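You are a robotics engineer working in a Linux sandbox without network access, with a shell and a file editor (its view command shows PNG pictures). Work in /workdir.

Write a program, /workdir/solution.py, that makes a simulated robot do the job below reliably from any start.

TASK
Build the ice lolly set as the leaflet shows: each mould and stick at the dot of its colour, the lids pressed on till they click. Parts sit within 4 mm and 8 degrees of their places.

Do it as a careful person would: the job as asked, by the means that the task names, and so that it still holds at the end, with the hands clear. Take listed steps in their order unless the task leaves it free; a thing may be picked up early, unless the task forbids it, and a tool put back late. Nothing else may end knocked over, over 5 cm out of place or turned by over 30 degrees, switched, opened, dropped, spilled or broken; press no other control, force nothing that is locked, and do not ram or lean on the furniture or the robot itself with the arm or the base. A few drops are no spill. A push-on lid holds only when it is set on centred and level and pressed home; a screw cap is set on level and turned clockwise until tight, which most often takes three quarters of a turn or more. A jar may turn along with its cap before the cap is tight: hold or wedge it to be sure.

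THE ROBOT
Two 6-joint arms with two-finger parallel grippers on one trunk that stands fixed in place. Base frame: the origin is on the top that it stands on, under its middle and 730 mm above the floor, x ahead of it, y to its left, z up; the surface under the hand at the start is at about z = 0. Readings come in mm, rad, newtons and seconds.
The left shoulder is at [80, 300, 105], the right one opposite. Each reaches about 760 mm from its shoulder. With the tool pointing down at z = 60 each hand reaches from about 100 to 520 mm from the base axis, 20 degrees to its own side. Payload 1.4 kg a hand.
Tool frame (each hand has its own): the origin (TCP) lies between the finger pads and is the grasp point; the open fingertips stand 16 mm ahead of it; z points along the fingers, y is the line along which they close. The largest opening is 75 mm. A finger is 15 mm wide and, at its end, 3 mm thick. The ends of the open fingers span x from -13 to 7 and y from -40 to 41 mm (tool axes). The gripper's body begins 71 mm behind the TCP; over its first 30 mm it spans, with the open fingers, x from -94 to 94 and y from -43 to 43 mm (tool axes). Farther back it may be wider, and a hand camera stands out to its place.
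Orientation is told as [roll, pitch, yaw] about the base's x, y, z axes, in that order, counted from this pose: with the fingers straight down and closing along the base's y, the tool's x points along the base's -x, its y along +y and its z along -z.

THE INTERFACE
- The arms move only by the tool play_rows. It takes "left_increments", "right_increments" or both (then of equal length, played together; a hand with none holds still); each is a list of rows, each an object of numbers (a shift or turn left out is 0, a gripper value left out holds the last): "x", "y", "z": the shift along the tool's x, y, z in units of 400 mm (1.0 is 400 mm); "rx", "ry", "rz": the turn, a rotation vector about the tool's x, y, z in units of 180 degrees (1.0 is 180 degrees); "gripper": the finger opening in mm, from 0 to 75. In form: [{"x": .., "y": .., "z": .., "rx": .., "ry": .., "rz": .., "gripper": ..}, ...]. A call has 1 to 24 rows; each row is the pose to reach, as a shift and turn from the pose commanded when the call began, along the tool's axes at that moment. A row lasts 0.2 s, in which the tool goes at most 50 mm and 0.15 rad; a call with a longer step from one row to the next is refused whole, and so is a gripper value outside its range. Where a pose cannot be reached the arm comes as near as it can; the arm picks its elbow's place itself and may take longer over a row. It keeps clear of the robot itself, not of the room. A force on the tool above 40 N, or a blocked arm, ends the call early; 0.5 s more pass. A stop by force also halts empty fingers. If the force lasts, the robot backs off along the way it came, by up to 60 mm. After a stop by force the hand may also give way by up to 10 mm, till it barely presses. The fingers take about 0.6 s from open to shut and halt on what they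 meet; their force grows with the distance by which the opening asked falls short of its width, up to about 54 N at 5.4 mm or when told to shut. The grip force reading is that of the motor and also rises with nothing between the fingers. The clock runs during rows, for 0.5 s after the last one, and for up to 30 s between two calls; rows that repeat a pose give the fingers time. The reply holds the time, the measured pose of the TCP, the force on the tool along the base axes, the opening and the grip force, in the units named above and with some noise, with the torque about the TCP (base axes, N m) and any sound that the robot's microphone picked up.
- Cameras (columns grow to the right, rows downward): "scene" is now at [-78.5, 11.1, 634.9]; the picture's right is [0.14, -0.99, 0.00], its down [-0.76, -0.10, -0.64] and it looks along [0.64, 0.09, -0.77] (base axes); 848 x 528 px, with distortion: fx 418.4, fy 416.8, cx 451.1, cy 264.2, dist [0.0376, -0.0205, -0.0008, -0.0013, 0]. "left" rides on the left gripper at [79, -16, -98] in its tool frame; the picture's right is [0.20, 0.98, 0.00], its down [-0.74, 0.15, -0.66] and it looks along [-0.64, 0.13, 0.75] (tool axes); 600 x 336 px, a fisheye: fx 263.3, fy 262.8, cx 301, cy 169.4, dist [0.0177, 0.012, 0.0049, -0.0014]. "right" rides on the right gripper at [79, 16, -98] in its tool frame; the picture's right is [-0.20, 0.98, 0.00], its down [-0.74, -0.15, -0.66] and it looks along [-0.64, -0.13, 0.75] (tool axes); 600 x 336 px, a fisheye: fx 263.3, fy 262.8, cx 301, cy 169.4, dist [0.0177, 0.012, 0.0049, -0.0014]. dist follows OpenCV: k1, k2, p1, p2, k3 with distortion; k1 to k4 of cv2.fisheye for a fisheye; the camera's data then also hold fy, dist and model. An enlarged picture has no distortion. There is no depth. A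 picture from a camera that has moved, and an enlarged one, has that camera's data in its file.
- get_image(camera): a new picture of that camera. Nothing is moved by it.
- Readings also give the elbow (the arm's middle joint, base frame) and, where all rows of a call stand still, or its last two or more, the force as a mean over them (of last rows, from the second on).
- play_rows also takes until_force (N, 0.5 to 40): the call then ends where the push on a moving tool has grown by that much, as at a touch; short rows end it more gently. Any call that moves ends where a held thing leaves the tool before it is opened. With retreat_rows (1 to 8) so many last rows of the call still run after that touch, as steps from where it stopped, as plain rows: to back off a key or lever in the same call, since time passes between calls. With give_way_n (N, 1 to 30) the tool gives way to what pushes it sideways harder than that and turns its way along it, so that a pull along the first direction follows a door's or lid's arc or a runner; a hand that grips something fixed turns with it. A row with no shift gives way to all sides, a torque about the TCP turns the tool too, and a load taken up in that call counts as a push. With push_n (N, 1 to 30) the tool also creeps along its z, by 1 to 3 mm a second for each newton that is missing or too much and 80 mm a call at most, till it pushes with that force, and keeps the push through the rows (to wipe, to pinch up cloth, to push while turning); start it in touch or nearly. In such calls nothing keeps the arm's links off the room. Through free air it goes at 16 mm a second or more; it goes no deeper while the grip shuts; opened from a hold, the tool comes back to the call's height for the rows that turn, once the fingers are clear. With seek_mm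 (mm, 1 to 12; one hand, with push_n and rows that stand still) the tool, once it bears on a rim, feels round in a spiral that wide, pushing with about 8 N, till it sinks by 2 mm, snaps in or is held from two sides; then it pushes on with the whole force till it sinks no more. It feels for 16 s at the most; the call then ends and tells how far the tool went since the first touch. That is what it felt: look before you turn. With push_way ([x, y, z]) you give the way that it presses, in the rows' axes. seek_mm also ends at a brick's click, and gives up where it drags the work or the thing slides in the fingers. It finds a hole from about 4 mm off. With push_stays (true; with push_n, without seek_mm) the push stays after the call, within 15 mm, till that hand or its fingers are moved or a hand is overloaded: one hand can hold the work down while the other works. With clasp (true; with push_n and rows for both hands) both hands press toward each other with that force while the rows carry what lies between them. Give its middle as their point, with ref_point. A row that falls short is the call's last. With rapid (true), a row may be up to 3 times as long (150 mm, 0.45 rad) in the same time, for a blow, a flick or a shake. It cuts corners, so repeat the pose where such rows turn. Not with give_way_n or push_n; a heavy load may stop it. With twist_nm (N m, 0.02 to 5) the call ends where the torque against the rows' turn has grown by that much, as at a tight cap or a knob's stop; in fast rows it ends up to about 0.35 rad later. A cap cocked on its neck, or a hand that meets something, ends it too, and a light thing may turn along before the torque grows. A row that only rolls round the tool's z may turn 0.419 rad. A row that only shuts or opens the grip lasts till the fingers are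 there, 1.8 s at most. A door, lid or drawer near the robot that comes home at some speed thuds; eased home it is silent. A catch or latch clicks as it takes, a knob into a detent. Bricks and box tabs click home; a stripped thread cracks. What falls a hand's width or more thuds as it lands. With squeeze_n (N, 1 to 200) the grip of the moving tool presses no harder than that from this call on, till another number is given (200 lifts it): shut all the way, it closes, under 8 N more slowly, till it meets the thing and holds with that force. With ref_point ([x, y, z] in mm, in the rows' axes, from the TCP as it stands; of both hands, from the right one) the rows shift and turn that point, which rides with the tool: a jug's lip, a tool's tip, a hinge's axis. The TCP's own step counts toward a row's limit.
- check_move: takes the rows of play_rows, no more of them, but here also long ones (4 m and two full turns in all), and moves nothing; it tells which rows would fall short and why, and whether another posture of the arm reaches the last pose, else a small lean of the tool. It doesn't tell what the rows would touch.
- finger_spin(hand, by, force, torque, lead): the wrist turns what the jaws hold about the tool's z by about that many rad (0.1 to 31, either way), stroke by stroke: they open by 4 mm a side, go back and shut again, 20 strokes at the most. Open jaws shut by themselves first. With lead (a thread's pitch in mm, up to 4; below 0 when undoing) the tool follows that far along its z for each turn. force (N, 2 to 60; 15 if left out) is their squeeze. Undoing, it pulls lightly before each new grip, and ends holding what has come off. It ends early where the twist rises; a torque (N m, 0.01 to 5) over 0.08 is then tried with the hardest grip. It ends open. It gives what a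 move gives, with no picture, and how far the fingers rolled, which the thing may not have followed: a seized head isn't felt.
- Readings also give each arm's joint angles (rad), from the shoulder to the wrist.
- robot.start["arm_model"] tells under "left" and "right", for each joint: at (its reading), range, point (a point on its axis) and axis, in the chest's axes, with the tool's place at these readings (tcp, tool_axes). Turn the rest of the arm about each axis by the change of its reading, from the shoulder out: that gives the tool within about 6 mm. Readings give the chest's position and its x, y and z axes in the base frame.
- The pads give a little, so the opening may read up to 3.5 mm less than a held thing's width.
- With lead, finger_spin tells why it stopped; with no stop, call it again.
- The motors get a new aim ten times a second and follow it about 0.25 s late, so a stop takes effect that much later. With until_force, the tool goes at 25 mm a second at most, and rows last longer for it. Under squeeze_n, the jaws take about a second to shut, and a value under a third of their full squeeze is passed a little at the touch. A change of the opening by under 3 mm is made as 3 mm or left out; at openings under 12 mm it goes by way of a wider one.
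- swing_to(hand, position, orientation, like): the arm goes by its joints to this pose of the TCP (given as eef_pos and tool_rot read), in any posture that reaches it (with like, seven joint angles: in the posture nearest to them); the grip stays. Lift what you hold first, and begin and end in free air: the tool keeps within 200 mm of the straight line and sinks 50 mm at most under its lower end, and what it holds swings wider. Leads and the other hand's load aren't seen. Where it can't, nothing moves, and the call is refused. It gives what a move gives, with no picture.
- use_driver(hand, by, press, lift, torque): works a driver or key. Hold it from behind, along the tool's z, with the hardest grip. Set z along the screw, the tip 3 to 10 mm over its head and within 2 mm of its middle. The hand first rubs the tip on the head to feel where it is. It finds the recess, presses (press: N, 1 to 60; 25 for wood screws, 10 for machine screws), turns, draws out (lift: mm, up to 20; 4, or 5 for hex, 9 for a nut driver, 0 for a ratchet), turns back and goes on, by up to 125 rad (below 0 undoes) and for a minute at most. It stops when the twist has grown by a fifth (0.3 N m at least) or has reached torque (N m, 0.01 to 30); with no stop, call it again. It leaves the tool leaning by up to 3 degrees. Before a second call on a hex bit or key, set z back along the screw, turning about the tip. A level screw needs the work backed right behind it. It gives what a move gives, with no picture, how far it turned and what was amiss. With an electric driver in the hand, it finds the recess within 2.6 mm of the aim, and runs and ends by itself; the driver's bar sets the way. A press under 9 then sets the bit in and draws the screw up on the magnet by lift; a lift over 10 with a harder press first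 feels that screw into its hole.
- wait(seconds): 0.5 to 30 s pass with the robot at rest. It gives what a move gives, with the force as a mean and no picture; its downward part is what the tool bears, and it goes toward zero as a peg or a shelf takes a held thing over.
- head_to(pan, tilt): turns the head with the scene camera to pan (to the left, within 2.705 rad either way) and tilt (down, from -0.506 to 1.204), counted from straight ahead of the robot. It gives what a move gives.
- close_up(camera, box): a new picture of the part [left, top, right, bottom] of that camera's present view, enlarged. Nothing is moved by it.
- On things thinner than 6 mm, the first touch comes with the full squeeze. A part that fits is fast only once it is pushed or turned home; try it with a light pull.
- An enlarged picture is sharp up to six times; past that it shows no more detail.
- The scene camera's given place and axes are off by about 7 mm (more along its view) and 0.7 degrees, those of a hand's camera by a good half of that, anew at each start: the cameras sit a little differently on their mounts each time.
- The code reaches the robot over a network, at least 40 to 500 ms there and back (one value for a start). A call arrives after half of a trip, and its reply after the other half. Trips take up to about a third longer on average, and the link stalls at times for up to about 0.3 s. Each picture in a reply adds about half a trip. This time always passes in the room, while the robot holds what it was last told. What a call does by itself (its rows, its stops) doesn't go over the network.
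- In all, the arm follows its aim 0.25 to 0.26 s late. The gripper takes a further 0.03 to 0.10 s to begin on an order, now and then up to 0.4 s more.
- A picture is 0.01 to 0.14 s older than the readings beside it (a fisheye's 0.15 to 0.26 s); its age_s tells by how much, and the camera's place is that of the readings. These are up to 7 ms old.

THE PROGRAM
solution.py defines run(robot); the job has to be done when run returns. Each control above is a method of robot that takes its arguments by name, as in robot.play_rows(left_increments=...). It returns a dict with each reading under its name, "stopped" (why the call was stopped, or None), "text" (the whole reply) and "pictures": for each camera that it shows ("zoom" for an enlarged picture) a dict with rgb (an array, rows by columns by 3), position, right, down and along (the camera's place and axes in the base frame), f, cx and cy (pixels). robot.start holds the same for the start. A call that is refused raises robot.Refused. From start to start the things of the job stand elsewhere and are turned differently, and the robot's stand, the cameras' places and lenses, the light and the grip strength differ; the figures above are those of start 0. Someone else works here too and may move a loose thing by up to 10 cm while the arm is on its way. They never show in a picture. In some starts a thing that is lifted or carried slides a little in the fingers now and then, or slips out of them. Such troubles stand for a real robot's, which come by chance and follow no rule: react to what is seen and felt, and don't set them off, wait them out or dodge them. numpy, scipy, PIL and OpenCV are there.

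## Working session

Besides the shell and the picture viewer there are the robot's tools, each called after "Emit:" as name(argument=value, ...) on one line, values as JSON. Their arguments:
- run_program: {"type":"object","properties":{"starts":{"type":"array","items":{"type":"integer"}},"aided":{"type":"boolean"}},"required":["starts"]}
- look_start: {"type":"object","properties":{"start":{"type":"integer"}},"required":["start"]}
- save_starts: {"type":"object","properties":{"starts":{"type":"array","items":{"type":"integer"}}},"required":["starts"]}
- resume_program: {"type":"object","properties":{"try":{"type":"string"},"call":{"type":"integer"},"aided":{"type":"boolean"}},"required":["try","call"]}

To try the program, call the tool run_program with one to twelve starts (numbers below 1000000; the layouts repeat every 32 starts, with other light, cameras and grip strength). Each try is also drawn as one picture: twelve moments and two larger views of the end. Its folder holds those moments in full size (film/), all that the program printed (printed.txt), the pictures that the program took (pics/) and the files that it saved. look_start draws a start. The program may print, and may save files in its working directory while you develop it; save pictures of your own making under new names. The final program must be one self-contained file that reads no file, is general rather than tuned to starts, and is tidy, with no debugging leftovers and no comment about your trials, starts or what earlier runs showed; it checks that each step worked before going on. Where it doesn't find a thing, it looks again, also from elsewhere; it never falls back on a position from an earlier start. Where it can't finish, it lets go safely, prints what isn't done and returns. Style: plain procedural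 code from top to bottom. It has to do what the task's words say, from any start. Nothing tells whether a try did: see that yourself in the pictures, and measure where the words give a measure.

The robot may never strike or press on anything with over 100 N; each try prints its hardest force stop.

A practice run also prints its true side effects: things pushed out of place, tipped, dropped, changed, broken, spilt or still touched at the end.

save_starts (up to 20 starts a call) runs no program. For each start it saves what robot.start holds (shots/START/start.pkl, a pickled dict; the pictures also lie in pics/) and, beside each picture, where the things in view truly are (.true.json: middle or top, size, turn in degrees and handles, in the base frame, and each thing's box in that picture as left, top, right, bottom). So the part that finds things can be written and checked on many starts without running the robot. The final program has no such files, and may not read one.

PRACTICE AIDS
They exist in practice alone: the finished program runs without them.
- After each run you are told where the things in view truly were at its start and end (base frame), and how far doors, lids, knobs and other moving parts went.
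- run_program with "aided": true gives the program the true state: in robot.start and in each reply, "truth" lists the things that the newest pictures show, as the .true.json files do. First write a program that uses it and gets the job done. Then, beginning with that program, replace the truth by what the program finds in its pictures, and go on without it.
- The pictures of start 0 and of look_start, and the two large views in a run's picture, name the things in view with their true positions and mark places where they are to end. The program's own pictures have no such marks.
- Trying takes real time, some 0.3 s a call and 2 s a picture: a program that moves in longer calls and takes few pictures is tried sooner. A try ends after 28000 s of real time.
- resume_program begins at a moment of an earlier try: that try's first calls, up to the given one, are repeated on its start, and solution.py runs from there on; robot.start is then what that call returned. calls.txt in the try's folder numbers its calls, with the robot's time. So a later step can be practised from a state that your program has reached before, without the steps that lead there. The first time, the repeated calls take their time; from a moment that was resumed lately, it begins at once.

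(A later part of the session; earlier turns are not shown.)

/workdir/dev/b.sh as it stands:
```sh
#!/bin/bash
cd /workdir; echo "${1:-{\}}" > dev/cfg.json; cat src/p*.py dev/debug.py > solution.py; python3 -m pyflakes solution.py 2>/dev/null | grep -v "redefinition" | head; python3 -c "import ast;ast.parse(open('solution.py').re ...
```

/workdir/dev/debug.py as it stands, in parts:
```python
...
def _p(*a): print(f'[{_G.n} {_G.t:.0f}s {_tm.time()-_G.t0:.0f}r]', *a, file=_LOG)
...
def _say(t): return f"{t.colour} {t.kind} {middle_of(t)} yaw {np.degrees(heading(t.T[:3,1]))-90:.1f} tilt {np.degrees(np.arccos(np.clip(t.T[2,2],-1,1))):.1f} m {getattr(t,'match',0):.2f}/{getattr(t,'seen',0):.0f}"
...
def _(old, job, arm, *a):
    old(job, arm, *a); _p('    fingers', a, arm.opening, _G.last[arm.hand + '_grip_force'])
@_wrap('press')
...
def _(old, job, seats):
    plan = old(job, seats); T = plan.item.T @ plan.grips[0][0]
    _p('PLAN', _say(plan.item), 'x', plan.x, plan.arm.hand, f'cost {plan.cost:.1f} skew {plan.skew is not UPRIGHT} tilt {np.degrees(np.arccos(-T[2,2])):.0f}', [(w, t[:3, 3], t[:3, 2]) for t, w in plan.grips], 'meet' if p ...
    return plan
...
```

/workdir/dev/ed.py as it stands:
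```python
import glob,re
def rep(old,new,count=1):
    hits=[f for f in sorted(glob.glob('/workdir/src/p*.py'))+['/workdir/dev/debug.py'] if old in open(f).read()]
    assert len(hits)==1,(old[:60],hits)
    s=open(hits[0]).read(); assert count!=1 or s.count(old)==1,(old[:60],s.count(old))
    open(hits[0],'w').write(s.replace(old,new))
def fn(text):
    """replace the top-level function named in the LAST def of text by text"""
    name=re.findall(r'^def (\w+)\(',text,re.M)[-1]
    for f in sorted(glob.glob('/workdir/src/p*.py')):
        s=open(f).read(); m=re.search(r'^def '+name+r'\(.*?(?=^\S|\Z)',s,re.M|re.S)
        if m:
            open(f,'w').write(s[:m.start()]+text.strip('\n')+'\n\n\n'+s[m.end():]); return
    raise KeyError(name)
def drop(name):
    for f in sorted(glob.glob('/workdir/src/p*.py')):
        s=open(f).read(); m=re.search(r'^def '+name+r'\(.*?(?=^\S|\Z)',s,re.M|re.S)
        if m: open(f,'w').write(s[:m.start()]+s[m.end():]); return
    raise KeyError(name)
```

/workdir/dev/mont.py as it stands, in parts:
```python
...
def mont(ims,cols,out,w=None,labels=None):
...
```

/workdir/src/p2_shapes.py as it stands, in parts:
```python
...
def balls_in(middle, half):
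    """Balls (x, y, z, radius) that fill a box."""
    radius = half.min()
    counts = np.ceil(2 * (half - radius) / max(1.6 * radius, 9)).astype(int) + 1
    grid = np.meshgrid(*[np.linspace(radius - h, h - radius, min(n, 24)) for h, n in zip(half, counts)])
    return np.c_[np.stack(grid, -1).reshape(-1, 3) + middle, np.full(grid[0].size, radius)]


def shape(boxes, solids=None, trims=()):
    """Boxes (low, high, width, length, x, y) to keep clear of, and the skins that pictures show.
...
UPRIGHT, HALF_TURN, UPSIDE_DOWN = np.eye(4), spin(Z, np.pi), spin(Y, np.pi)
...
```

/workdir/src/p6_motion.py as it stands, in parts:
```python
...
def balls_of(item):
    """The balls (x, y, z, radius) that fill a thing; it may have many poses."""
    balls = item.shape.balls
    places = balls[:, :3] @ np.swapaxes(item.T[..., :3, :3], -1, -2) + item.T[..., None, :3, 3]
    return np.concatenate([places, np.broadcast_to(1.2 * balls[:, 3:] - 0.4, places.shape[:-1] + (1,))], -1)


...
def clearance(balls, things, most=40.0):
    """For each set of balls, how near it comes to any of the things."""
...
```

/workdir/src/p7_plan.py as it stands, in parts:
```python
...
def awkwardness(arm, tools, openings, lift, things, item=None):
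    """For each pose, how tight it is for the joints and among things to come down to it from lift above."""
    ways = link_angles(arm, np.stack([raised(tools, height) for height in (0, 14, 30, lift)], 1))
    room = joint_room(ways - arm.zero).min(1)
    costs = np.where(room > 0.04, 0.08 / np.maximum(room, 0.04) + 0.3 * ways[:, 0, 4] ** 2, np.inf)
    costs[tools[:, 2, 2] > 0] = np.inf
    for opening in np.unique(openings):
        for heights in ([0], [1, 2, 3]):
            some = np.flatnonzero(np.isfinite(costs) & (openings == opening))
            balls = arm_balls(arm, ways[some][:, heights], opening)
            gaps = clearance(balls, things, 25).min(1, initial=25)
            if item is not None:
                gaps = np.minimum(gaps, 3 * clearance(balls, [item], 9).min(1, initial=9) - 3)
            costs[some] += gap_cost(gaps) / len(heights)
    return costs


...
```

```bash
cd /workdir/runs/015_start0; tail -n +20 log.txt | cut -c1-220 | head -130
```

```text
[19 7s 25r]     white lid [461.  250.6   7.5] yaw 62.9 tilt 0.1 m 1.00/139
[20 23s 25r]     fingers (15,) 14.5 0.1
[21 23s 27r]     route left 38 gaps 50 50 50 [-0.8  0.1  1.7  1.1  0.1  0.6]
[24 28s 29r]   cal left 1 m 0.96 pred [ 6.3  5.7  2.9  2.3 -0.9  0.9] after [ 0.  -0.  -0.   0.1 -0.   0. ]
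[24 28s 29r]     route left 54 gaps 62 35 35 [-0.3 -0.6  2.2  1.3 -0.4 -1.9]
[27 34s 33r]   cal left 2 m 0.84 pred [-1.   2.9  2.4  0.7  0.3  0.2] after [-0.1 -0.1  0.2  0.1  0.2  0.1]
[27 34s 33r]     route left 22 gaps 46 45 67 [-1.3 -0.4  2.2  1.2  0.4 -1.1]
[30 39s 36r]   cal left 3 m 0.90 pred [-2.7  2.1  0.1 -0.1  1.1  0.3] after [-0.4 -0.2  0.4  0.1  0.3  0.1]
[30 39s 36r]     route left 66 gaps 74 63 72 [ 0.  -0.1  1.9  1.3 -0.4 -0. ]
[33 46s 39r]   cal left 4 m 0.89 pred [-1.1 -1.1  1.2  0.1  0.  -0.2] after [-0.6 -0.2  0.6  0.   0.2 -0.2]
[33 46s 39r]     route left 36 gaps 76 57 57 [-0.8  0.7  1.   1.4 -0.1  1.8]
[36 51s 42r]   cal left 5 m 0.84 pred [-0.4 -3.  -0.3  0.5  0.1  0.1] after [-0.1 -0.6 -0.   0.3  0.1  0. ]
[36 51s 42r]     route left 34 gaps 61 27 73 [-1.1 -0.7  2.3  1.   0.2  1. ]
[39 56s 45r]   cal left 6 m 0.91 pred [ 0.2  0.1 -0.1  0.   0.5  0.7] after [ 0.2  0.  -0.1 -0.   0.4  0.6]
[39 56s 45r]     route left 51 gaps 72 30 70 [-1.3  0.5  1.   1.4  0.5  1.1]
[42 63s 49r]   cal left 7 m 0.92 pred [ 0.2 -0.5 -0.3  0.  -0.3 -0.2] after [-0.  -0.2 -0.1  0.  -0.2 -0.2]
[42 63s 49r]     route left 62 gaps 70 65 80 [-0.9  0.   1.9  1.2  0.  -1.4]
[45 70s 52r]   cal left 8 m 0.77 pred [ 0.4 -1.1 -0.2  0.7  0.4 -0.1] after [ 0.2 -0.7 -0.1  0.5  0.3 -0.1]
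[45 70s 52r] calibrated left zero [-0.5 -0.1 -0.9 -0.9  1.7  0.3] mount [ 1.1 -4.5 -0.3  0.4 -0.2 -0.3] stand [-0.4 -2.7  0.1  0.2  0.1  0.6]
[45 70s 52r]     route left 66 gaps 80 80 80 [ 0.  -0.6  1.2  1.4  0.   0. ]
[47 78s 55r]     fingers (15,) 14.5 0.2
[48 78s 56r]     route right 53 gaps 50 50 50 [ 1.   0.3  1.4  1.1 -0.  -0.4]
[51 84s 59r]   cal right 1 m 0.93 pred [ 3.4 -1.4  6.7  0.4  0.  -0.4] after [ 0. -0.  0.  0. -0. -0.]
[51 84s 59r]     route right 42 gaps 62 55 55 [0.5 0.6 1.  1.3 0.4 1.5]
[54 89s 62r]     route right 40 gaps 58 32 32 [ 0.7 -0.4  2.4  0.5  0.3 -0.2]
[57 95s 64r]     route right 34 gaps 31 31 62 [ 1.   0.8  0.6  1.4 -0.2 -1.5]
[60 100s 67r]   cal right 2 m 0.92 pred [-6.3  1.3  0.2  0.7  0.5  0.2] after [-0.2 -0.   0.2  0.2 -0.1  0.1]
[60 100s 67r]     route right 60 gaps 68 51 51 [0.4 0.2 1.8 0.6 0.3 1.2]
[63 106s 70r]     route right 34 gaps 50 36 48 [ 1.3  0.   2.   1.  -0.1  0.6]
[66 111s 73r]   cal right 3 m 0.95 pred [ 5.  -1.3 -2.4 -1.4 -1.1 -0.8] after [ 0.3 -0.2 -0.1 -0.6 -0.4 -0.4]
[66 111s 73r]     route right 90 gaps 54 27 49 [ 1.4  0.3  1.8  0.6 -0.5 -1.4]
[70 121s 77r]     route right 31 gaps 50 39 59 [ 0.6  0.7  1.1  1.4  0.5 -0.4]
[73 125s 80r]   cal right 4 m 0.88 pred [ 1.2  5.1  3.4  0.8  0.5 -0.3] after [-0.2  0.7  0.6  0.5 -0.1 -0. ]
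[73 125s 80r]     route right 24 gaps 64 64 80 [ 1.1 -0.1  2.1  0.6 -0.2 -0.5]
[76 130s 82r]   cal right 5 m 0.89 pred [-0.5 -0.  -0.3  0.3 -0.6  0.2] after [-0.2  0.  -0.1  0.3 -0.4  0.1]
[76 130s 82r]     route right 39 gaps 80 77 80 [ 0.8 -0.1  1.9  1.2  0.6  0.9]
[79 136s 85r]   cal right 6 m 0.93 pred [-0.9  1.3 -0.8  0.1 -0.2  0.2] after [-0.4  0.7 -0.4  0.1 -0.1  0.2]
[79 136s 85r]     route right 52 gaps 80 48 52 [ 1.4  0.7  1.   1.3 -0.5 -1.3]
[82 142s 89r]   cal right 7 m 0.96 pred [ 1.2 -1.2 -0.2  0.4 -0.3  0.5] after [ 0.6 -0.6 -0.   0.3 -0.2  0.5]
[82 142s 89r]     route right 31 gaps 53 53 80 [ 0.8  0.5  1.1  1.2  0.3 -1.6]
[85 147s 91r]   cal right 8 m 0.64 pred [ 0.4 -0.5  1.3 -0.9  0.4  0.1] after [ 0.3 -0.2  1.  -0.7  0.3  0. ]
[85 147s 91r] calibrated right zero [-0.5 -0.4  0.2  0.   0.2 -0.8] mount [ 0.3  0.8 -8.8  0.   0.1  0.1] stand [-0.5  3.8 -0.   0.4 -0.3  0.8]
[85 147s 91r]     route right 54 gaps 80 80 80 [ 0.  -0.6  1.2  1.4  0.   0. ]
[86 153s 94r] PLAN blue frame [ 440.  -266.1   43.3] yaw 1.1 tilt 0.9 m 0.98/141 x -132 right cost 1.2 skew False tilt 29 [(np.int64(56), array([-2.7,  0. , 42.7]), array([ 0.5,  0. , -0.9]))] 
[86 153s 94r]     route right 37 gaps 80 22 22 [ 0.1  0.1  1.9  0.7 -0.  -0.1]
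[88 158s 95r]     settle (3, 2) x 1 z 89.1 left [-0.9 -1.2 -0.3] 0.3deg F [-0.3 -1.1  1.9]
[90 158s 97r]   look pick hand [-0.8 -2.1  0.4  0.2 -0.1 -0.1] | [ 1.  -0.5 -1.  -0.7 -0.5 -0.7] | frame 0.96/306
[91 160s 97r]     settle (1.5, 3) x 1 z 75.1 left [-1.1  0.3 -0.6] 0.4deg F [-0.2 -0.8  1.4]
[92 162s 98r]     settle (2, 1) x 1 z 55.1 left [-0.4 -0.5  1.2] 0.4deg F [-1.7 -1.8  0.6]
[93 162s 99r]     settle (0.8, 3) x 1 z 51.1 left [-0.1 -0.7 -0.2] 0.4deg F [-2.5 -1.   0.4]
[94 164s 99r]     fingers (0, 45) 55.0 40.5
[97 166s 102r]   look see_held hand [-1.  -0.8 -0.6 -0.  -0.1  0.1] | [-0.4  1.  -0.3  0.7 -2.   0.2] | frame 0.78/277
[97 166s 102r] FAILED blue frame [ 438.2 -266.    76.8] yaw -0.1 tilt 1.2 m 0.78/277 off [462.7  60.3  30.8]
[97 166s 102r] STUCK <run_path>.Stuck: the blue frame lies badly in the fingers
[97 166s 103r]     route right 30 gaps 23 23 44 [ 0.6  0.4  1.5  0.8 -0.1 -0.2]
[100 173s 106r]     settle (2, 2) x 2 z 48.3 left [ 0.7 -0.7 -0.5] 0.2deg F [ 0.1 -0.6  1.3]
[103 176s 108r]     settle (1, 3) x 3 z 40.3 left [-2.3 -1.9 -0.8] 0.8deg F [1.7 2.  4.8]
[104 178s 109r]     fingers (np.int64(65),) 65.1 0.1
[105 180s 109r]     route right 51 gaps 48 48 80 [ 0.  -0.6  1.2  1.4  0.   0. ]
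[108 184s 113r] survey ('scene',) missing []
[108 184s 113r]     blue frame [445.9 -57.3  34.1] yaw 20.9 tilt 0.3 m 1.00/130
[108 184s 113r] PLAN blue frame [445.9 -57.3  34.1] yaw 20.9 tilt 0.3 m 1.00/130 x -132 left cost 1.2 skew False tilt 30 [(np.int64(8), array([ 0. ,  4.7, 61.2]), array([ 0. , -0.5, -0.9]))] 
[108 184s 113r]     route left 62 gaps 80 23 23 [-0.7  0.8  0.9  1.  -0.3 -0.5]
[110 192s 116r]     settle (3, 2) x 1 z 98.4 left [-0.9  0.6 -4.5] 0.6deg F [1.7 0.3 1.8]
[112 192s 117r]   look pick hand [ 1.2 -0.7  0.5 -0.  -0.   0. ] | [ 0.8 -0.2 -1.  -0.1 -0.  -0.2] | frame 0.89/255
[115 196s 119r]     settle (1.5, 3) x 3 z 84.3 left [0.2 1.9 4.4] 0.4deg F [ 2.5 -1.5 -0.4]
[116 197s 119r]     settle (2, 1) x 1 z 64.3 left [1.9 0.4 3.9] 0.8deg F [ 4.4 -3.1  0.9]
[118 199s 120r]     settle (0.8, 3) x 2 z 60.3 left [ 0.1  0.7 -0.3] 0.3deg F [ 2.2 -2.5 -0.4]
[119 201s 121r]     fingers (0, 45) 7.4 41.5
[122 203s 124r]   look see_held hand [ 0.9  1.4 -2.1  0.1 -0.2  0.1] | [-2.   0.  -0.4  0.4  0.1  0.2] | frame 0.91/285
[122 203s 124r]     route left 37 gaps 56 19 19 [-0.6 -0.2  2.1  0.8  0.3  0.6]
[127 208s 130r]   look aim hand [-0.1  0.4 -1.7 -0.3 -0.2 -0. ] | [ 3.6 -0.3  2.7 -0.6 -3.1 -0.1] [ 0.  -0.2  0.  -0.  -0.   0. ] | frame 0.79/239 base 0.81/704
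[129 212s 132r]     settle (1.5, 2) x 2 z 96.1 left [ 0.  -1.7  0.2] 0.5deg F [-1.  -0.6  0.3]
[131 212s 133r]   look aim hand [ 0.3 -0.3 -0.7 -0.1 -0.1  0. ] | [ 0.1 -0.  -0.1  0.1 -0.4  0.2] [ 0. -0.  0.  0. -0. -0.] | frame 0.85/222 base 0.83/676
[136 217s 136r]     settle (0.45, 5) x 5 z 94.0 left [-0.1 -0.6  1.4] 0.2deg F [ 0.1 -0.6  0.3]
[138 219s 137r]     settle (0.6, 2) x 2 z 90.0 left [-0.8 -0.1  1. ] 0.1deg F [ 1.6  0.4 -0.5]
[141 222s 140r]     settle (1.2, 3) x 3 z 74.5 left [-1.8  0.4 -1.5] 0.6deg F [0.5 0.4 3.1]
[142 224s 140r]     fingers (np.int64(17),) 17.2 0.0
[145 226s 143r]   look place hand [ 0.3  0.  -0.6  0.   0.1  0. ] | [-0.8  0.5 -0.8 -0.   0.6  0.3] | frame 0.86/200 base 0.83/657
[145 226s 143r] PLACED blue frame [304.7 181.   45. ] yaw -260.5 tilt 0.2 m 0.86/200 off [ 0.   0.5 -1. ]
[145 226s 143r] PLAN blue frame [ 375.1 -266.3   43.2] yaw 0.7 tilt 0.6 m 0.94/138 x 132 right cost 1.1 skew False tilt 20 [(np.int64(56), array([-2.6,  0. , 43.2]), array([ 0.3,  0. , -0.9]))] 
[145 226s 143r]     route left 33 gaps 15 15 80 [ 0.  -0.6  1.2  1.4  0.   0. ]
[146 230s 145r]     route right 34 gaps 80 22 22 [ 0.1 -0.   1.9  0.9 -0.  -0.1]
[148 235s 147r]     settle (3, 2) x 1 z 89.5 left [ 0.4 -0.1 -1. ] 0.2deg F [-0.3 -0.9  1.4]
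[150 235s 148r]   look pick hand [-1.1 -2.1  0.3  0.2 -0.1 -0. ] | [ 0.9 -0.5 -0.9 -0.5 -0.8 -0.4] | frame 0.95/296
[151 237s 149r]     settle (1.5, 3) x 1 z 75.6 left [-0.6 -0.7  0.4] 0.4deg F [ 0.5 -1.6  2.2]
[152 238s 149r]     settle (2, 1) x 1 z 55.6 left [-0.9 -0.7  0.8] 0.3deg F [-0.3  0.5  2.5]
[155 241s 150r]     settle (0.8, 3) x 3 z 51.6 left [ 1.3 -0.2  1.7] 0.3deg F [-2.6 -1.2 -1.3]
[156 243s 151r]     fingers (0, 45) 55.2 41.7
[159 245s 154r]   look see_held hand [-0.9 -0.  -0.7 -0.  -0.   0.1] | [-1.1  0.6  1.7  0.9 -1.6  0.1] | frame 0.77/280
[159 245s 154r]     route right 53 gaps 30 19 19 [0.6 0.3 1.6 1.1 0.3 1.1]
[164 251s 161r]   look aim hand [ 0.7 -0.4 -0.  -0.2 -0.1 -0. ] | [ 1.2  0.2 -1.  -0.7 -1.2 -0.2] [-0.  -0.1  0.   0.   0.  -0. ] | frame 0.61/221 base 0.92/750
[166 255s 163r]     settle (1.5, 2) x 2 z 74.3 left [0.8 0.1 2.6] 0.4deg F [ 0.8 -0.5 -0.3]
[168 255s 165r]   look aim hand [-0.2  0.5  0.1  0.   0.  -0. ] | [ 0.9 -0.1 -0.9 -0.3 -0.7 -0.4] [ 0.  0.  0. -0. -0. -0.] | frame 0.59/241 base 0.92/623
[173 261s 168r]     settle (0.45, 5) x 5 z 71.8 left [ 0.2 -0.1  1. ] 0.2deg F [-0.1  0.1 -0.1]
[175 263s 169r]     settle (0.6, 2) x 2 z 67.8 left [-1.7 -1.5 -2.4] 0.5deg F [-0.5 -0.3  1.9]
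[176 264s 170r]     settle (1.2, 3) x 1 z 52.3 left [ 0.3 -0.6 -1.2] 0.3deg F [0.7 0.1 2.2]
[177 265s 170r]     fingers (np.int64(65),) 65.1 0.0
[180 267s 173r]   look place hand [0.1 0.5 0.1 0.1 0.1 0.1] | [ 1.1  0.9  1.3 -0.3  0.3  0.5] | frame 0.95/175 base 0.93/783
[180 267s 173r] PLACED blue frame [346.3 -79.1  45.4] yaw -260.2 tilt 0.4 m 0.95/175 off [-0.7 -0.3 -0.7]
[180 267s 173r] PLAN blue deck [ 342.4 -170.    27. ] yaw 0.5 tilt 1.3 m 0.87/1415 x 0 right cost 1.2 skew False tilt 21 [(np.float64(16.6), array([ 0. , -5.3, 11.7]), array([ 0. ,  0.3, -0.9]))] 
[180 267s 173r]     route right 11 gaps 8 8 34 [0.4 0.1 1.9 1.  0.3 1.2]
[182 272s 175r]     settle (3, 2) x 1 z 72.6 left [ 0.3  0.3 -1.4] 0.3deg F [4.4 2.5 0.8]
[184 272s 176r]   look pick hand [-0.   0.1  1.5  0.1  0.  -0.1] | [ 1.9  0.4 -2.1 -0.7  1.1 -0.3] | deck 0.88/2234
[187 276s 178r]     settle (1.5, 3) x 3 z 57.6 left [-0.2  0.9  3.3] 0.2deg F [ 0.4 -0.2  0.3]
[188 277s 178r]     settle (2, 1) x 1 z 37.6 left [-3.2 -1.7 -7. ] 0.6deg F [-0.3 -0.6  1.4]
[191 280s 180r]     settle (0.8, 3) x 3 z 33.6 left [ 1.4 -0.   2. ] 0.2deg F [-2.2 -1.1 -1.1]
[192 282s 181r]     fingers (0, 45) 16.1 41.9
[195 284s 183r]   look see_held hand [ 1.2 -1.  -0.3 -0.  -0.1 -0.1] | [-0.1  0.9  0.4  0.2 -0.  -0.1] | deck 0.95/1811
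[195 284s 184r]     route right 47 gaps 39 21 21 [ 1.   0.5  1.2  1.2 -0.2 -0.8]
[200 289s 190r]   look aim hand [-1.  -0.1 -1.2 -0.3 -0.2 -0.1] | [ 0.2 -0.1 -0.2 -0.   0.1 -0.1] [-0.  -0.1  0.   0.  -0.   0. ] [ 0.4 -0.4  0.   0.   0.2 -0. ] [-0.2  0.1  0.  -0.   0.4  0.2] | deck 0.96/1970 base 0.82
[202 294s 191r]     settle (1.5, 2) x 2 z 96.0 left [1.1 0.1 1.2] 0.3deg F [-1.9 -3.8 -1.3]
[204 294s 193r]   look aim hand [-0.1  0.2 -0.2  0.  -0.  -0. ] | [-0.  -0.   0.  -0.  -0.1  0. ] [ 0.1 -0.   0.   0.  -0.  -0. ] [ 0.3 -0.1  0.   0.3 -0.2 -0.4] [-0.  -0.   0.1 -0.  -0.2 -0. ] | deck 0.96/1898 base 0.81
[209 300s 196r]     settle (0.45, 5) x 5 z 94.0 left [-0.3 -0.8  2.9] 0.1deg F [ 0.1  1.2 -0.1]
[210 301s 196r]     settle (0.6, 2) x 1 z 90.0 left [ 0.2  0.2 -0.2] 0.3deg F [1.3 3.3 0.6]
[212 303s 198r]     settle (1.2, 3) x 2 z 74.5 left [-0.6  0.5  1.5] 0.2deg F [3.6 5.8 2.3]
[215 306s 200r]     settle (1.2, 3) x 3 z 70.5 left [-0.1  1.5 -1.6] 0.2deg F [-0.7 -1.  -0.8]
[216 307s 201r]     fingers (np.float64(25.6),) 26.0 0.0
[219 309s 203r]   look place hand [-0.3 -0.2 -0.9 -0.1  0.1 -0. ] | [-0.3  1.1 -0.8 -0.   0.2  0.1] | deck 0.97/2086 frame 0.97/125 frame 0.95/132
[219 309s 203r] PLACED blue deck [325.8  50.3  64.3] yaw -80.5 tilt 0.1 m 0.97/2086 off [ 0.3  0.3 -0.7]
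[219 309s 203r] END NoneType: None
```

```bash
cd /workdir/dev; cat > v.py <<'EOF'
import sys,glob,cv2,mont
d=glob.glob(f'/workdir/runs/{sys.argv[1]}*')[0]
f=[glob.glob(f'{d}/dbg/{int(n):04d}_*.jpg')[0] for n in sys.argv[2].split(',')]
mont.mont([cv2.imread(x) for x in f],int(sys.argv[3]) if len(sys.argv)>3 else 2,'/workdir/tmp/a.png',int(sys.argv[4]) if len(sys.argv)>4 else 950,[x.split('/')[-1] for x in f])
EOF
python3 v.py 015 90,97,159,168,131,204
```

```text
(no output)
```

View /workdir/tmp/a.png

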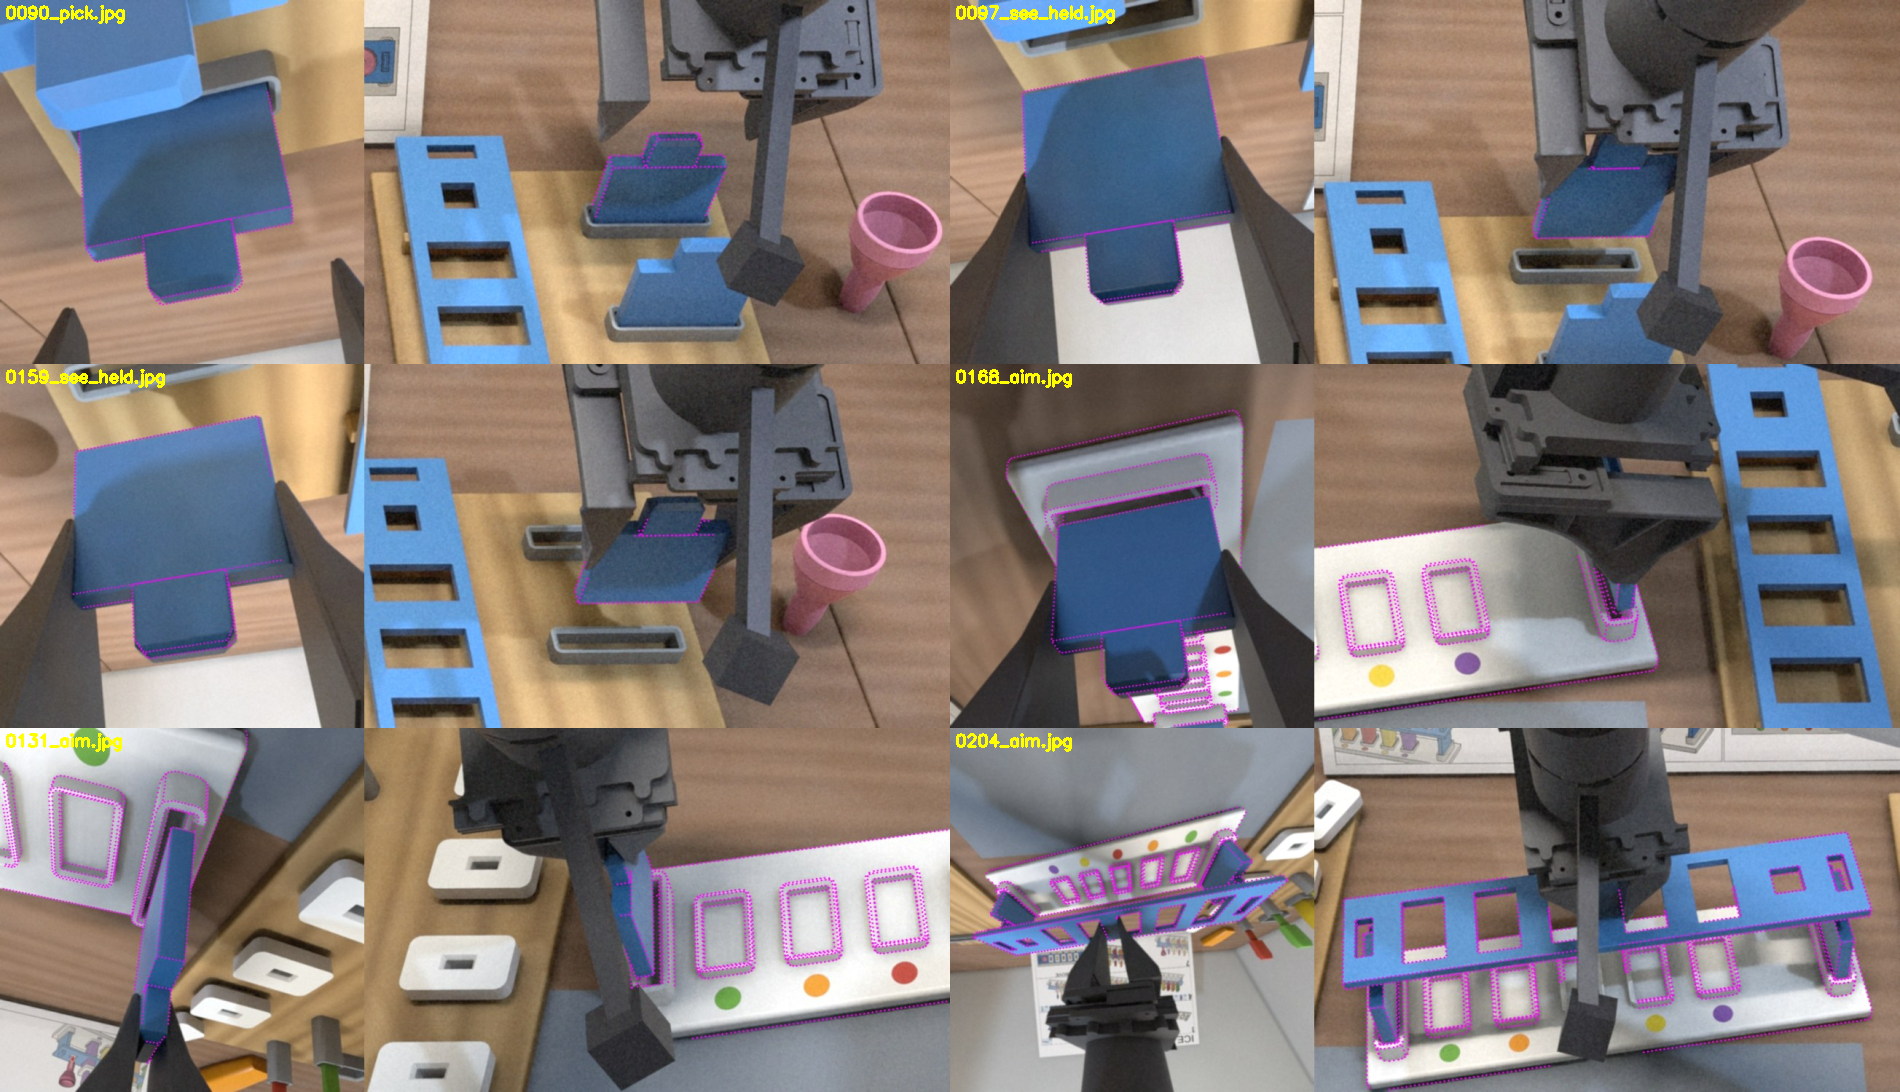

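```bash
cd /workdir/dev; python3 - <<'EOF'
from ed import *
rep("np.broadcast_to(1.2 * balls[:, 3:] - 0.4, places.shape[:-1] + (1,))","np.broadcast_to(balls[:, 3:], places.shape[:-1] + (1,))")
rep("np.full(grid[0].size, radius)]","np.full(grid[0].size, max(radius, 1.3 * radius - 3.6))]")
rep("3 * clearance(balls, [item], 9).min(1, initial=9) - 3)","4 * clearance(balls, [item], 9).min(1, initial=9) - 2)")
rep("_p('PLAN', _say(plan.item), 'x', plan.x, plan.arm.hand, f'cost {plan.cost:.1f} skew {plan.skew is not UPRIGHT} tilt {np.degrees(np.arccos(-T[2,2])):.0f}', [(w, t[:3, 3], t[:3, 2]) for t, w in plan.grips],","_p('PLAN', _say(plan.item), 'x', plan.x, plan.arm.hand, f'cost {plan.cost:.1f} skew {plan.skew is not UPRIGHT} tilt {np.degrees(np.arccos(-T[2,2])):.0f}', [f'{w} {t[:3, 3]} {t[:3, 2]}' for t, w in plan.grips],")
rep("_p('    fingers', a,","_p('    fingers', *a, '->',")
EOF
./b.sh '{"keep":1,"resume":"/workdir/runs/015_start0/job_219.pkl"}'
```

```text
{"keep":1,"resume":"/workdir/runs/015_start0/job_219.pkl"}
```

Emit:
resume_program(try="015_start0", call=219)

```text
start 0: the program ran to its end; ended at 464 s after 109 calls; force stops 0; side effects: none; picture: runs/016_start0/film.png
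truly, at the start (base frame, mm): lolly stand base middle [322.0, 51.0, 13.0], turned -81.0 degrees; end frame middle [370.0, -266.0, 43.0], turned 0.0 degrees; end frame middle [435.0, -266.0, 43.0], turned 0.0 degrees; mould deck middle [340.0, -170.0, 24.0], turned 0.0 degrees; lolly mould middle [379.0, 516.0, 38.0], turned 46.0 degrees; lolly stick middle [393.0, 344.0, 58.0], turned 0.0 degrees; lolly mould middle [540.0, 356.0, 11.0], turned 164.0 degrees; lolly stick middle [287.0, 344.0, 58.0], turned 0.0 degrees; lolly mould middle [295.0, 473.0, 38.0], turned -112.0 degrees; lolly stick middle [449.0, 344.0, 58.0], turned 0.0 degrees; lolly mould middle [394.0, 418.0, 47.0], turned 0.0 degrees; lolly stick middle [341.0, 344.0, 58.0], turned 0.0 degrees; lolly mould middle [208.0, 483.0, 38.0], turned -105.0 degrees; lolly stick middle [233.0, 344.0, 58.0], turned 0.0 degrees; lolly filler middle [392.0, -364.0, 32.0], turned -83.0 degrees; drip lid middle [286.0, 266.0, 17.0], turned 0.0 degrees
truly, at the end (base frame, mm): lolly stand base middle [322.0, 51.0, 13.0], turned -81.0 degrees; end frame middle [342.0, -80.0, 46.0], turned 99.0 degrees; end frame middle [301.0, 181.0, 46.0], turned 99.0 degrees; mould deck middle [321.0, 51.0, 65.0], turned -81.0 degrees; lolly mould middle [379.0, 516.0, 38.0], turned 46.0 degrees; lolly stick middle [393.0, 344.0, 58.0], turned 0.0 degrees; lolly mould middle [540.0, 356.0, 11.0], turned 164.0 degrees; lolly stick middle [287.0, 344.0, 58.0], turned 0.0 degrees; lolly mould middle [295.0, 473.0, 38.0], turned -112.0 degrees; lolly stick middle [449.0, 344.0, 58.0], turned 0.0 degrees; lolly mould middle [183.0, 43.0, 38.0], turned -58.0 degrees; lolly stick middle [341.0, 344.0, 58.0], turned 0.0 degrees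; lolly mould middle [330.0, -8.0, 50.0], turned 99.0 degrees; lolly stick middle [233.0, 344.0, 58.0], turned 0.0 degrees; lolly filler middle [392.0, -364.0, 32.0], turned -83.0 degrees; drip lid middle [286.0, 266.0, 17.0], turned 0.0 degrees
Trying again: the yellow mould does not show in the fingers
Trying again: the yellow mould has moved
Trying again: the yellow mould does not show in the fingers
Trying again: the yellow mould is not where it was
seated 4 calls 328 real 258
```

```bash
cd /workdir/runs/016*; grep -v "settle\|route\|look\|fingers " log.txt | cut -c1-220 | head -70
```

```text
[219 0s 138r] PLAN purple mould [210.3 482.4  37.6] yaw 75.9 tilt 0.3 m 0.70/192 x 60 left cost 2.3 skew False tilt 40 ['40.0 [-8.   0.  74.4] [ 0.6  0.  -0.8]'] 
[258 359s 176r] PLACED purple mould [335.   -8.   49.6] yaw -79.3 tilt 0.4 m 0.73/195 off [-0.5 -0.   0.1]
[258 359s 176r] PLAN yellow mould [397.  418.1  46.6] yaw 0.2 tilt 0.4 m 0.92/176 x 20 left cost 1.7 skew False tilt 20 ['40.0 [-5.3  0.  76.7] [ 0.3  0.  -0.9]'] 
[279 383s 199r] FAILED yellow mould [329.6  35.8 129.6] yaw -78.6 tilt 3.5 m 0.47/280 off [-4.7  1.9 80.1]
[279 383s 199r] STUCK <run_path>.Stuck: the yellow mould does not show in the fingers
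[291 400s 215r] survey ('scene',) missing []
[291 400s 215r]     yellow mould [211.5   5.3  39.3] yaw -229.5 tilt 16.4 m 0.69/130
[291 400s 216r] PLAN yellow mould [211.5   5.3  39.3] yaw -229.5 tilt 16.4 m 0.69/130 x 20 left cost 1.8 skew False tilt 36 ['40.0 [ 5.3  0.  76.7] [-0.3  0.  -0.9]'] 
[295 410s 220r] STUCK <run_path>.Stuck: the yellow mould has moved
[296 415s 222r] PLAN yellow mould [205.3   9.7  39.6] yaw -230.9 tilt 0.6 m 0.80/197 x 20 left cost 1.9 skew False tilt 21 ['40.0 [ 5.3  0.  76.7] [-0.3  0.  -0.9]'] 
[309 431s 234r] STUCK <run_path>.Stuck: the yellow mould does not show in the fingers
[323 446s 252r] survey ('scene',) missing []
[323 446s 252r]     yellow mould [192.9  39.1  39.4] yaw -236.7 tilt 10.8 m 0.70/133
[323 446s 252r] PLAN yellow mould [192.9  39.1  39.4] yaw -236.7 tilt 10.8 m 0.70/133 x 20 right cost 2.1 skew False tilt 27 ['22.0 [ 0.   5.3 76.7] [ 0.  -0.3 -0.9]'] 
[327 458s 257r] STUCK <run_path>.Stuck: the yellow mould is not where it was
[328 464s 258r] END NoneType: None
```

```bash
cd /workdir/runs/016*; grep "look" log.txt | cut -c1-260; ls dbg/*.jpg | tr '\n' ' '; cd ../../dev; python3 v.py 016 $(ls ../runs/016*/dbg/*.jpg | sed 's/.*\/0*//; s/_.*//' | tr '\n' ',' | cut -d, -f2,4,6-11)
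```

```text
[224 319s 144r]   look pick hand [ 3.3 -3.7 -3.3  0.2 -0.   0.3] | [-0.7 -0.5  0.   0.7  0.4  0.4] | mould 0.77/219
[234 330s 151r]   look see_held hand [ 1.4 -2.1 -1.   0.1 -0.  -0.1] | [ 3.2 -0.4  2.1 -0.3 -6.1 -0.5] | mould 0.84/247
[240 340s 161r]   look aim hand [-0.6 -1.  -0.6  0.1  0.1 -0.3] | [-4.1 -0.2 -3.2 -0.1  6.  -0.3] [-0.  0.  0.  0. -0. -0.] [ 0.   0.1  0.1 -0.1  0.1 -0.1] | mould 0.76/315 base 0.87/298 deck 0.95/1012
[244 344s 165r]   look aim hand [ 1.6  0.5 -0.9 -0.4  0.2 -0.3] | [-0.1  0.1  0.2  0.   0.6 -0.2] [-0.  -0.2  0.   0.  -0.   0. ] [-0.2  0.1  0.2 -0.1  0.  -0.1] | mould 0.80/285 base 0.86/336 deck 0.96/969
[258 359s 176r]   look place hand [ 1.9  1.4 -0.4  0.   0.1  0.3] | [-1.8  2.1 -1.2  0.   0.1  1.4] | mould 0.73/195 deck 0.97/874
[262 366s 180r]   look pick hand [ 1.7 -2.5 -1.1 -0.3 -0.1  0.1] | [-0.7 -0.4  0.5 -0.1  0.2  0.1] | mould 0.98/334
[272 377s 188r]   look see_held hand [ 0.7  2.   0.1  0.1  0.2 -0.1] | [-0.7 -0.6  2.3 -0.8 -1.4 -0.6] | mould 0.91/349
[277 383s 196r]   look aim hand [ 1.  -0.1 -1.  -0.2  0.2 -0.2] | [ 0.  -0.1 -1.9  0.4  0.9  0.4] [ 0.  -0.4  0.   0.  -0.  -0.1] [-0.7 -0.4  0.1  0.1 -0.  -0.2] | mould 0.54/264 base 0.80/626 deck 0.97/1533
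[279 383s 199r]   look see_held hand [-0.1  0.  -0.4  0.   0.   0. ] | [ 2.1 -0.9 -1.  -2.  -3.4 -1.5] | mould 0.47/280
[295 410s 220r]   look pick hand [ 2.1  1.1  0.6 -0.1 -0.3 -0.2] | [-6.1  4.5 -0.4  8.7 13.1 -0.3] | mould 0.80/197
[300 421s 226r]   look pick hand [-0.4  1.  -0.1  0.1 -0.1 -0.2] | [-3.7  0.8 -0.6  0.3  0.5 -0.5] | mould 0.74/229
[309 431s 233r]   look see_held hand [-0.2  1.  -0.3  0.1  0.   0.1] | [-2.1 -0.3  0.7  0.5 -0.1 -0.1] | mould 0.51/270
[327 458s 257r]   look pick hand [ 1.1 -0.6  0.6 -0.1 -0.2 -0. ] | [-3.9  3.2 -0.4  5.6 10.1 -0.9] | mould 0.44/157
dbg/0224_pick.jpg dbg/0234_see_held.jpg dbg/0240_aim.jpg dbg/0244_aim.jpg dbg/0258_place.jpg dbg/0262_pick.jpg dbg/0272_see_held.jpg dbg/0277_aim.jpg dbg/0279_see_held.jpg dbg/0295_pick.jpg dbg/0300_pick.jpg dbg/0309_see_held.jpg dbg/0327_pick.jpg 
```

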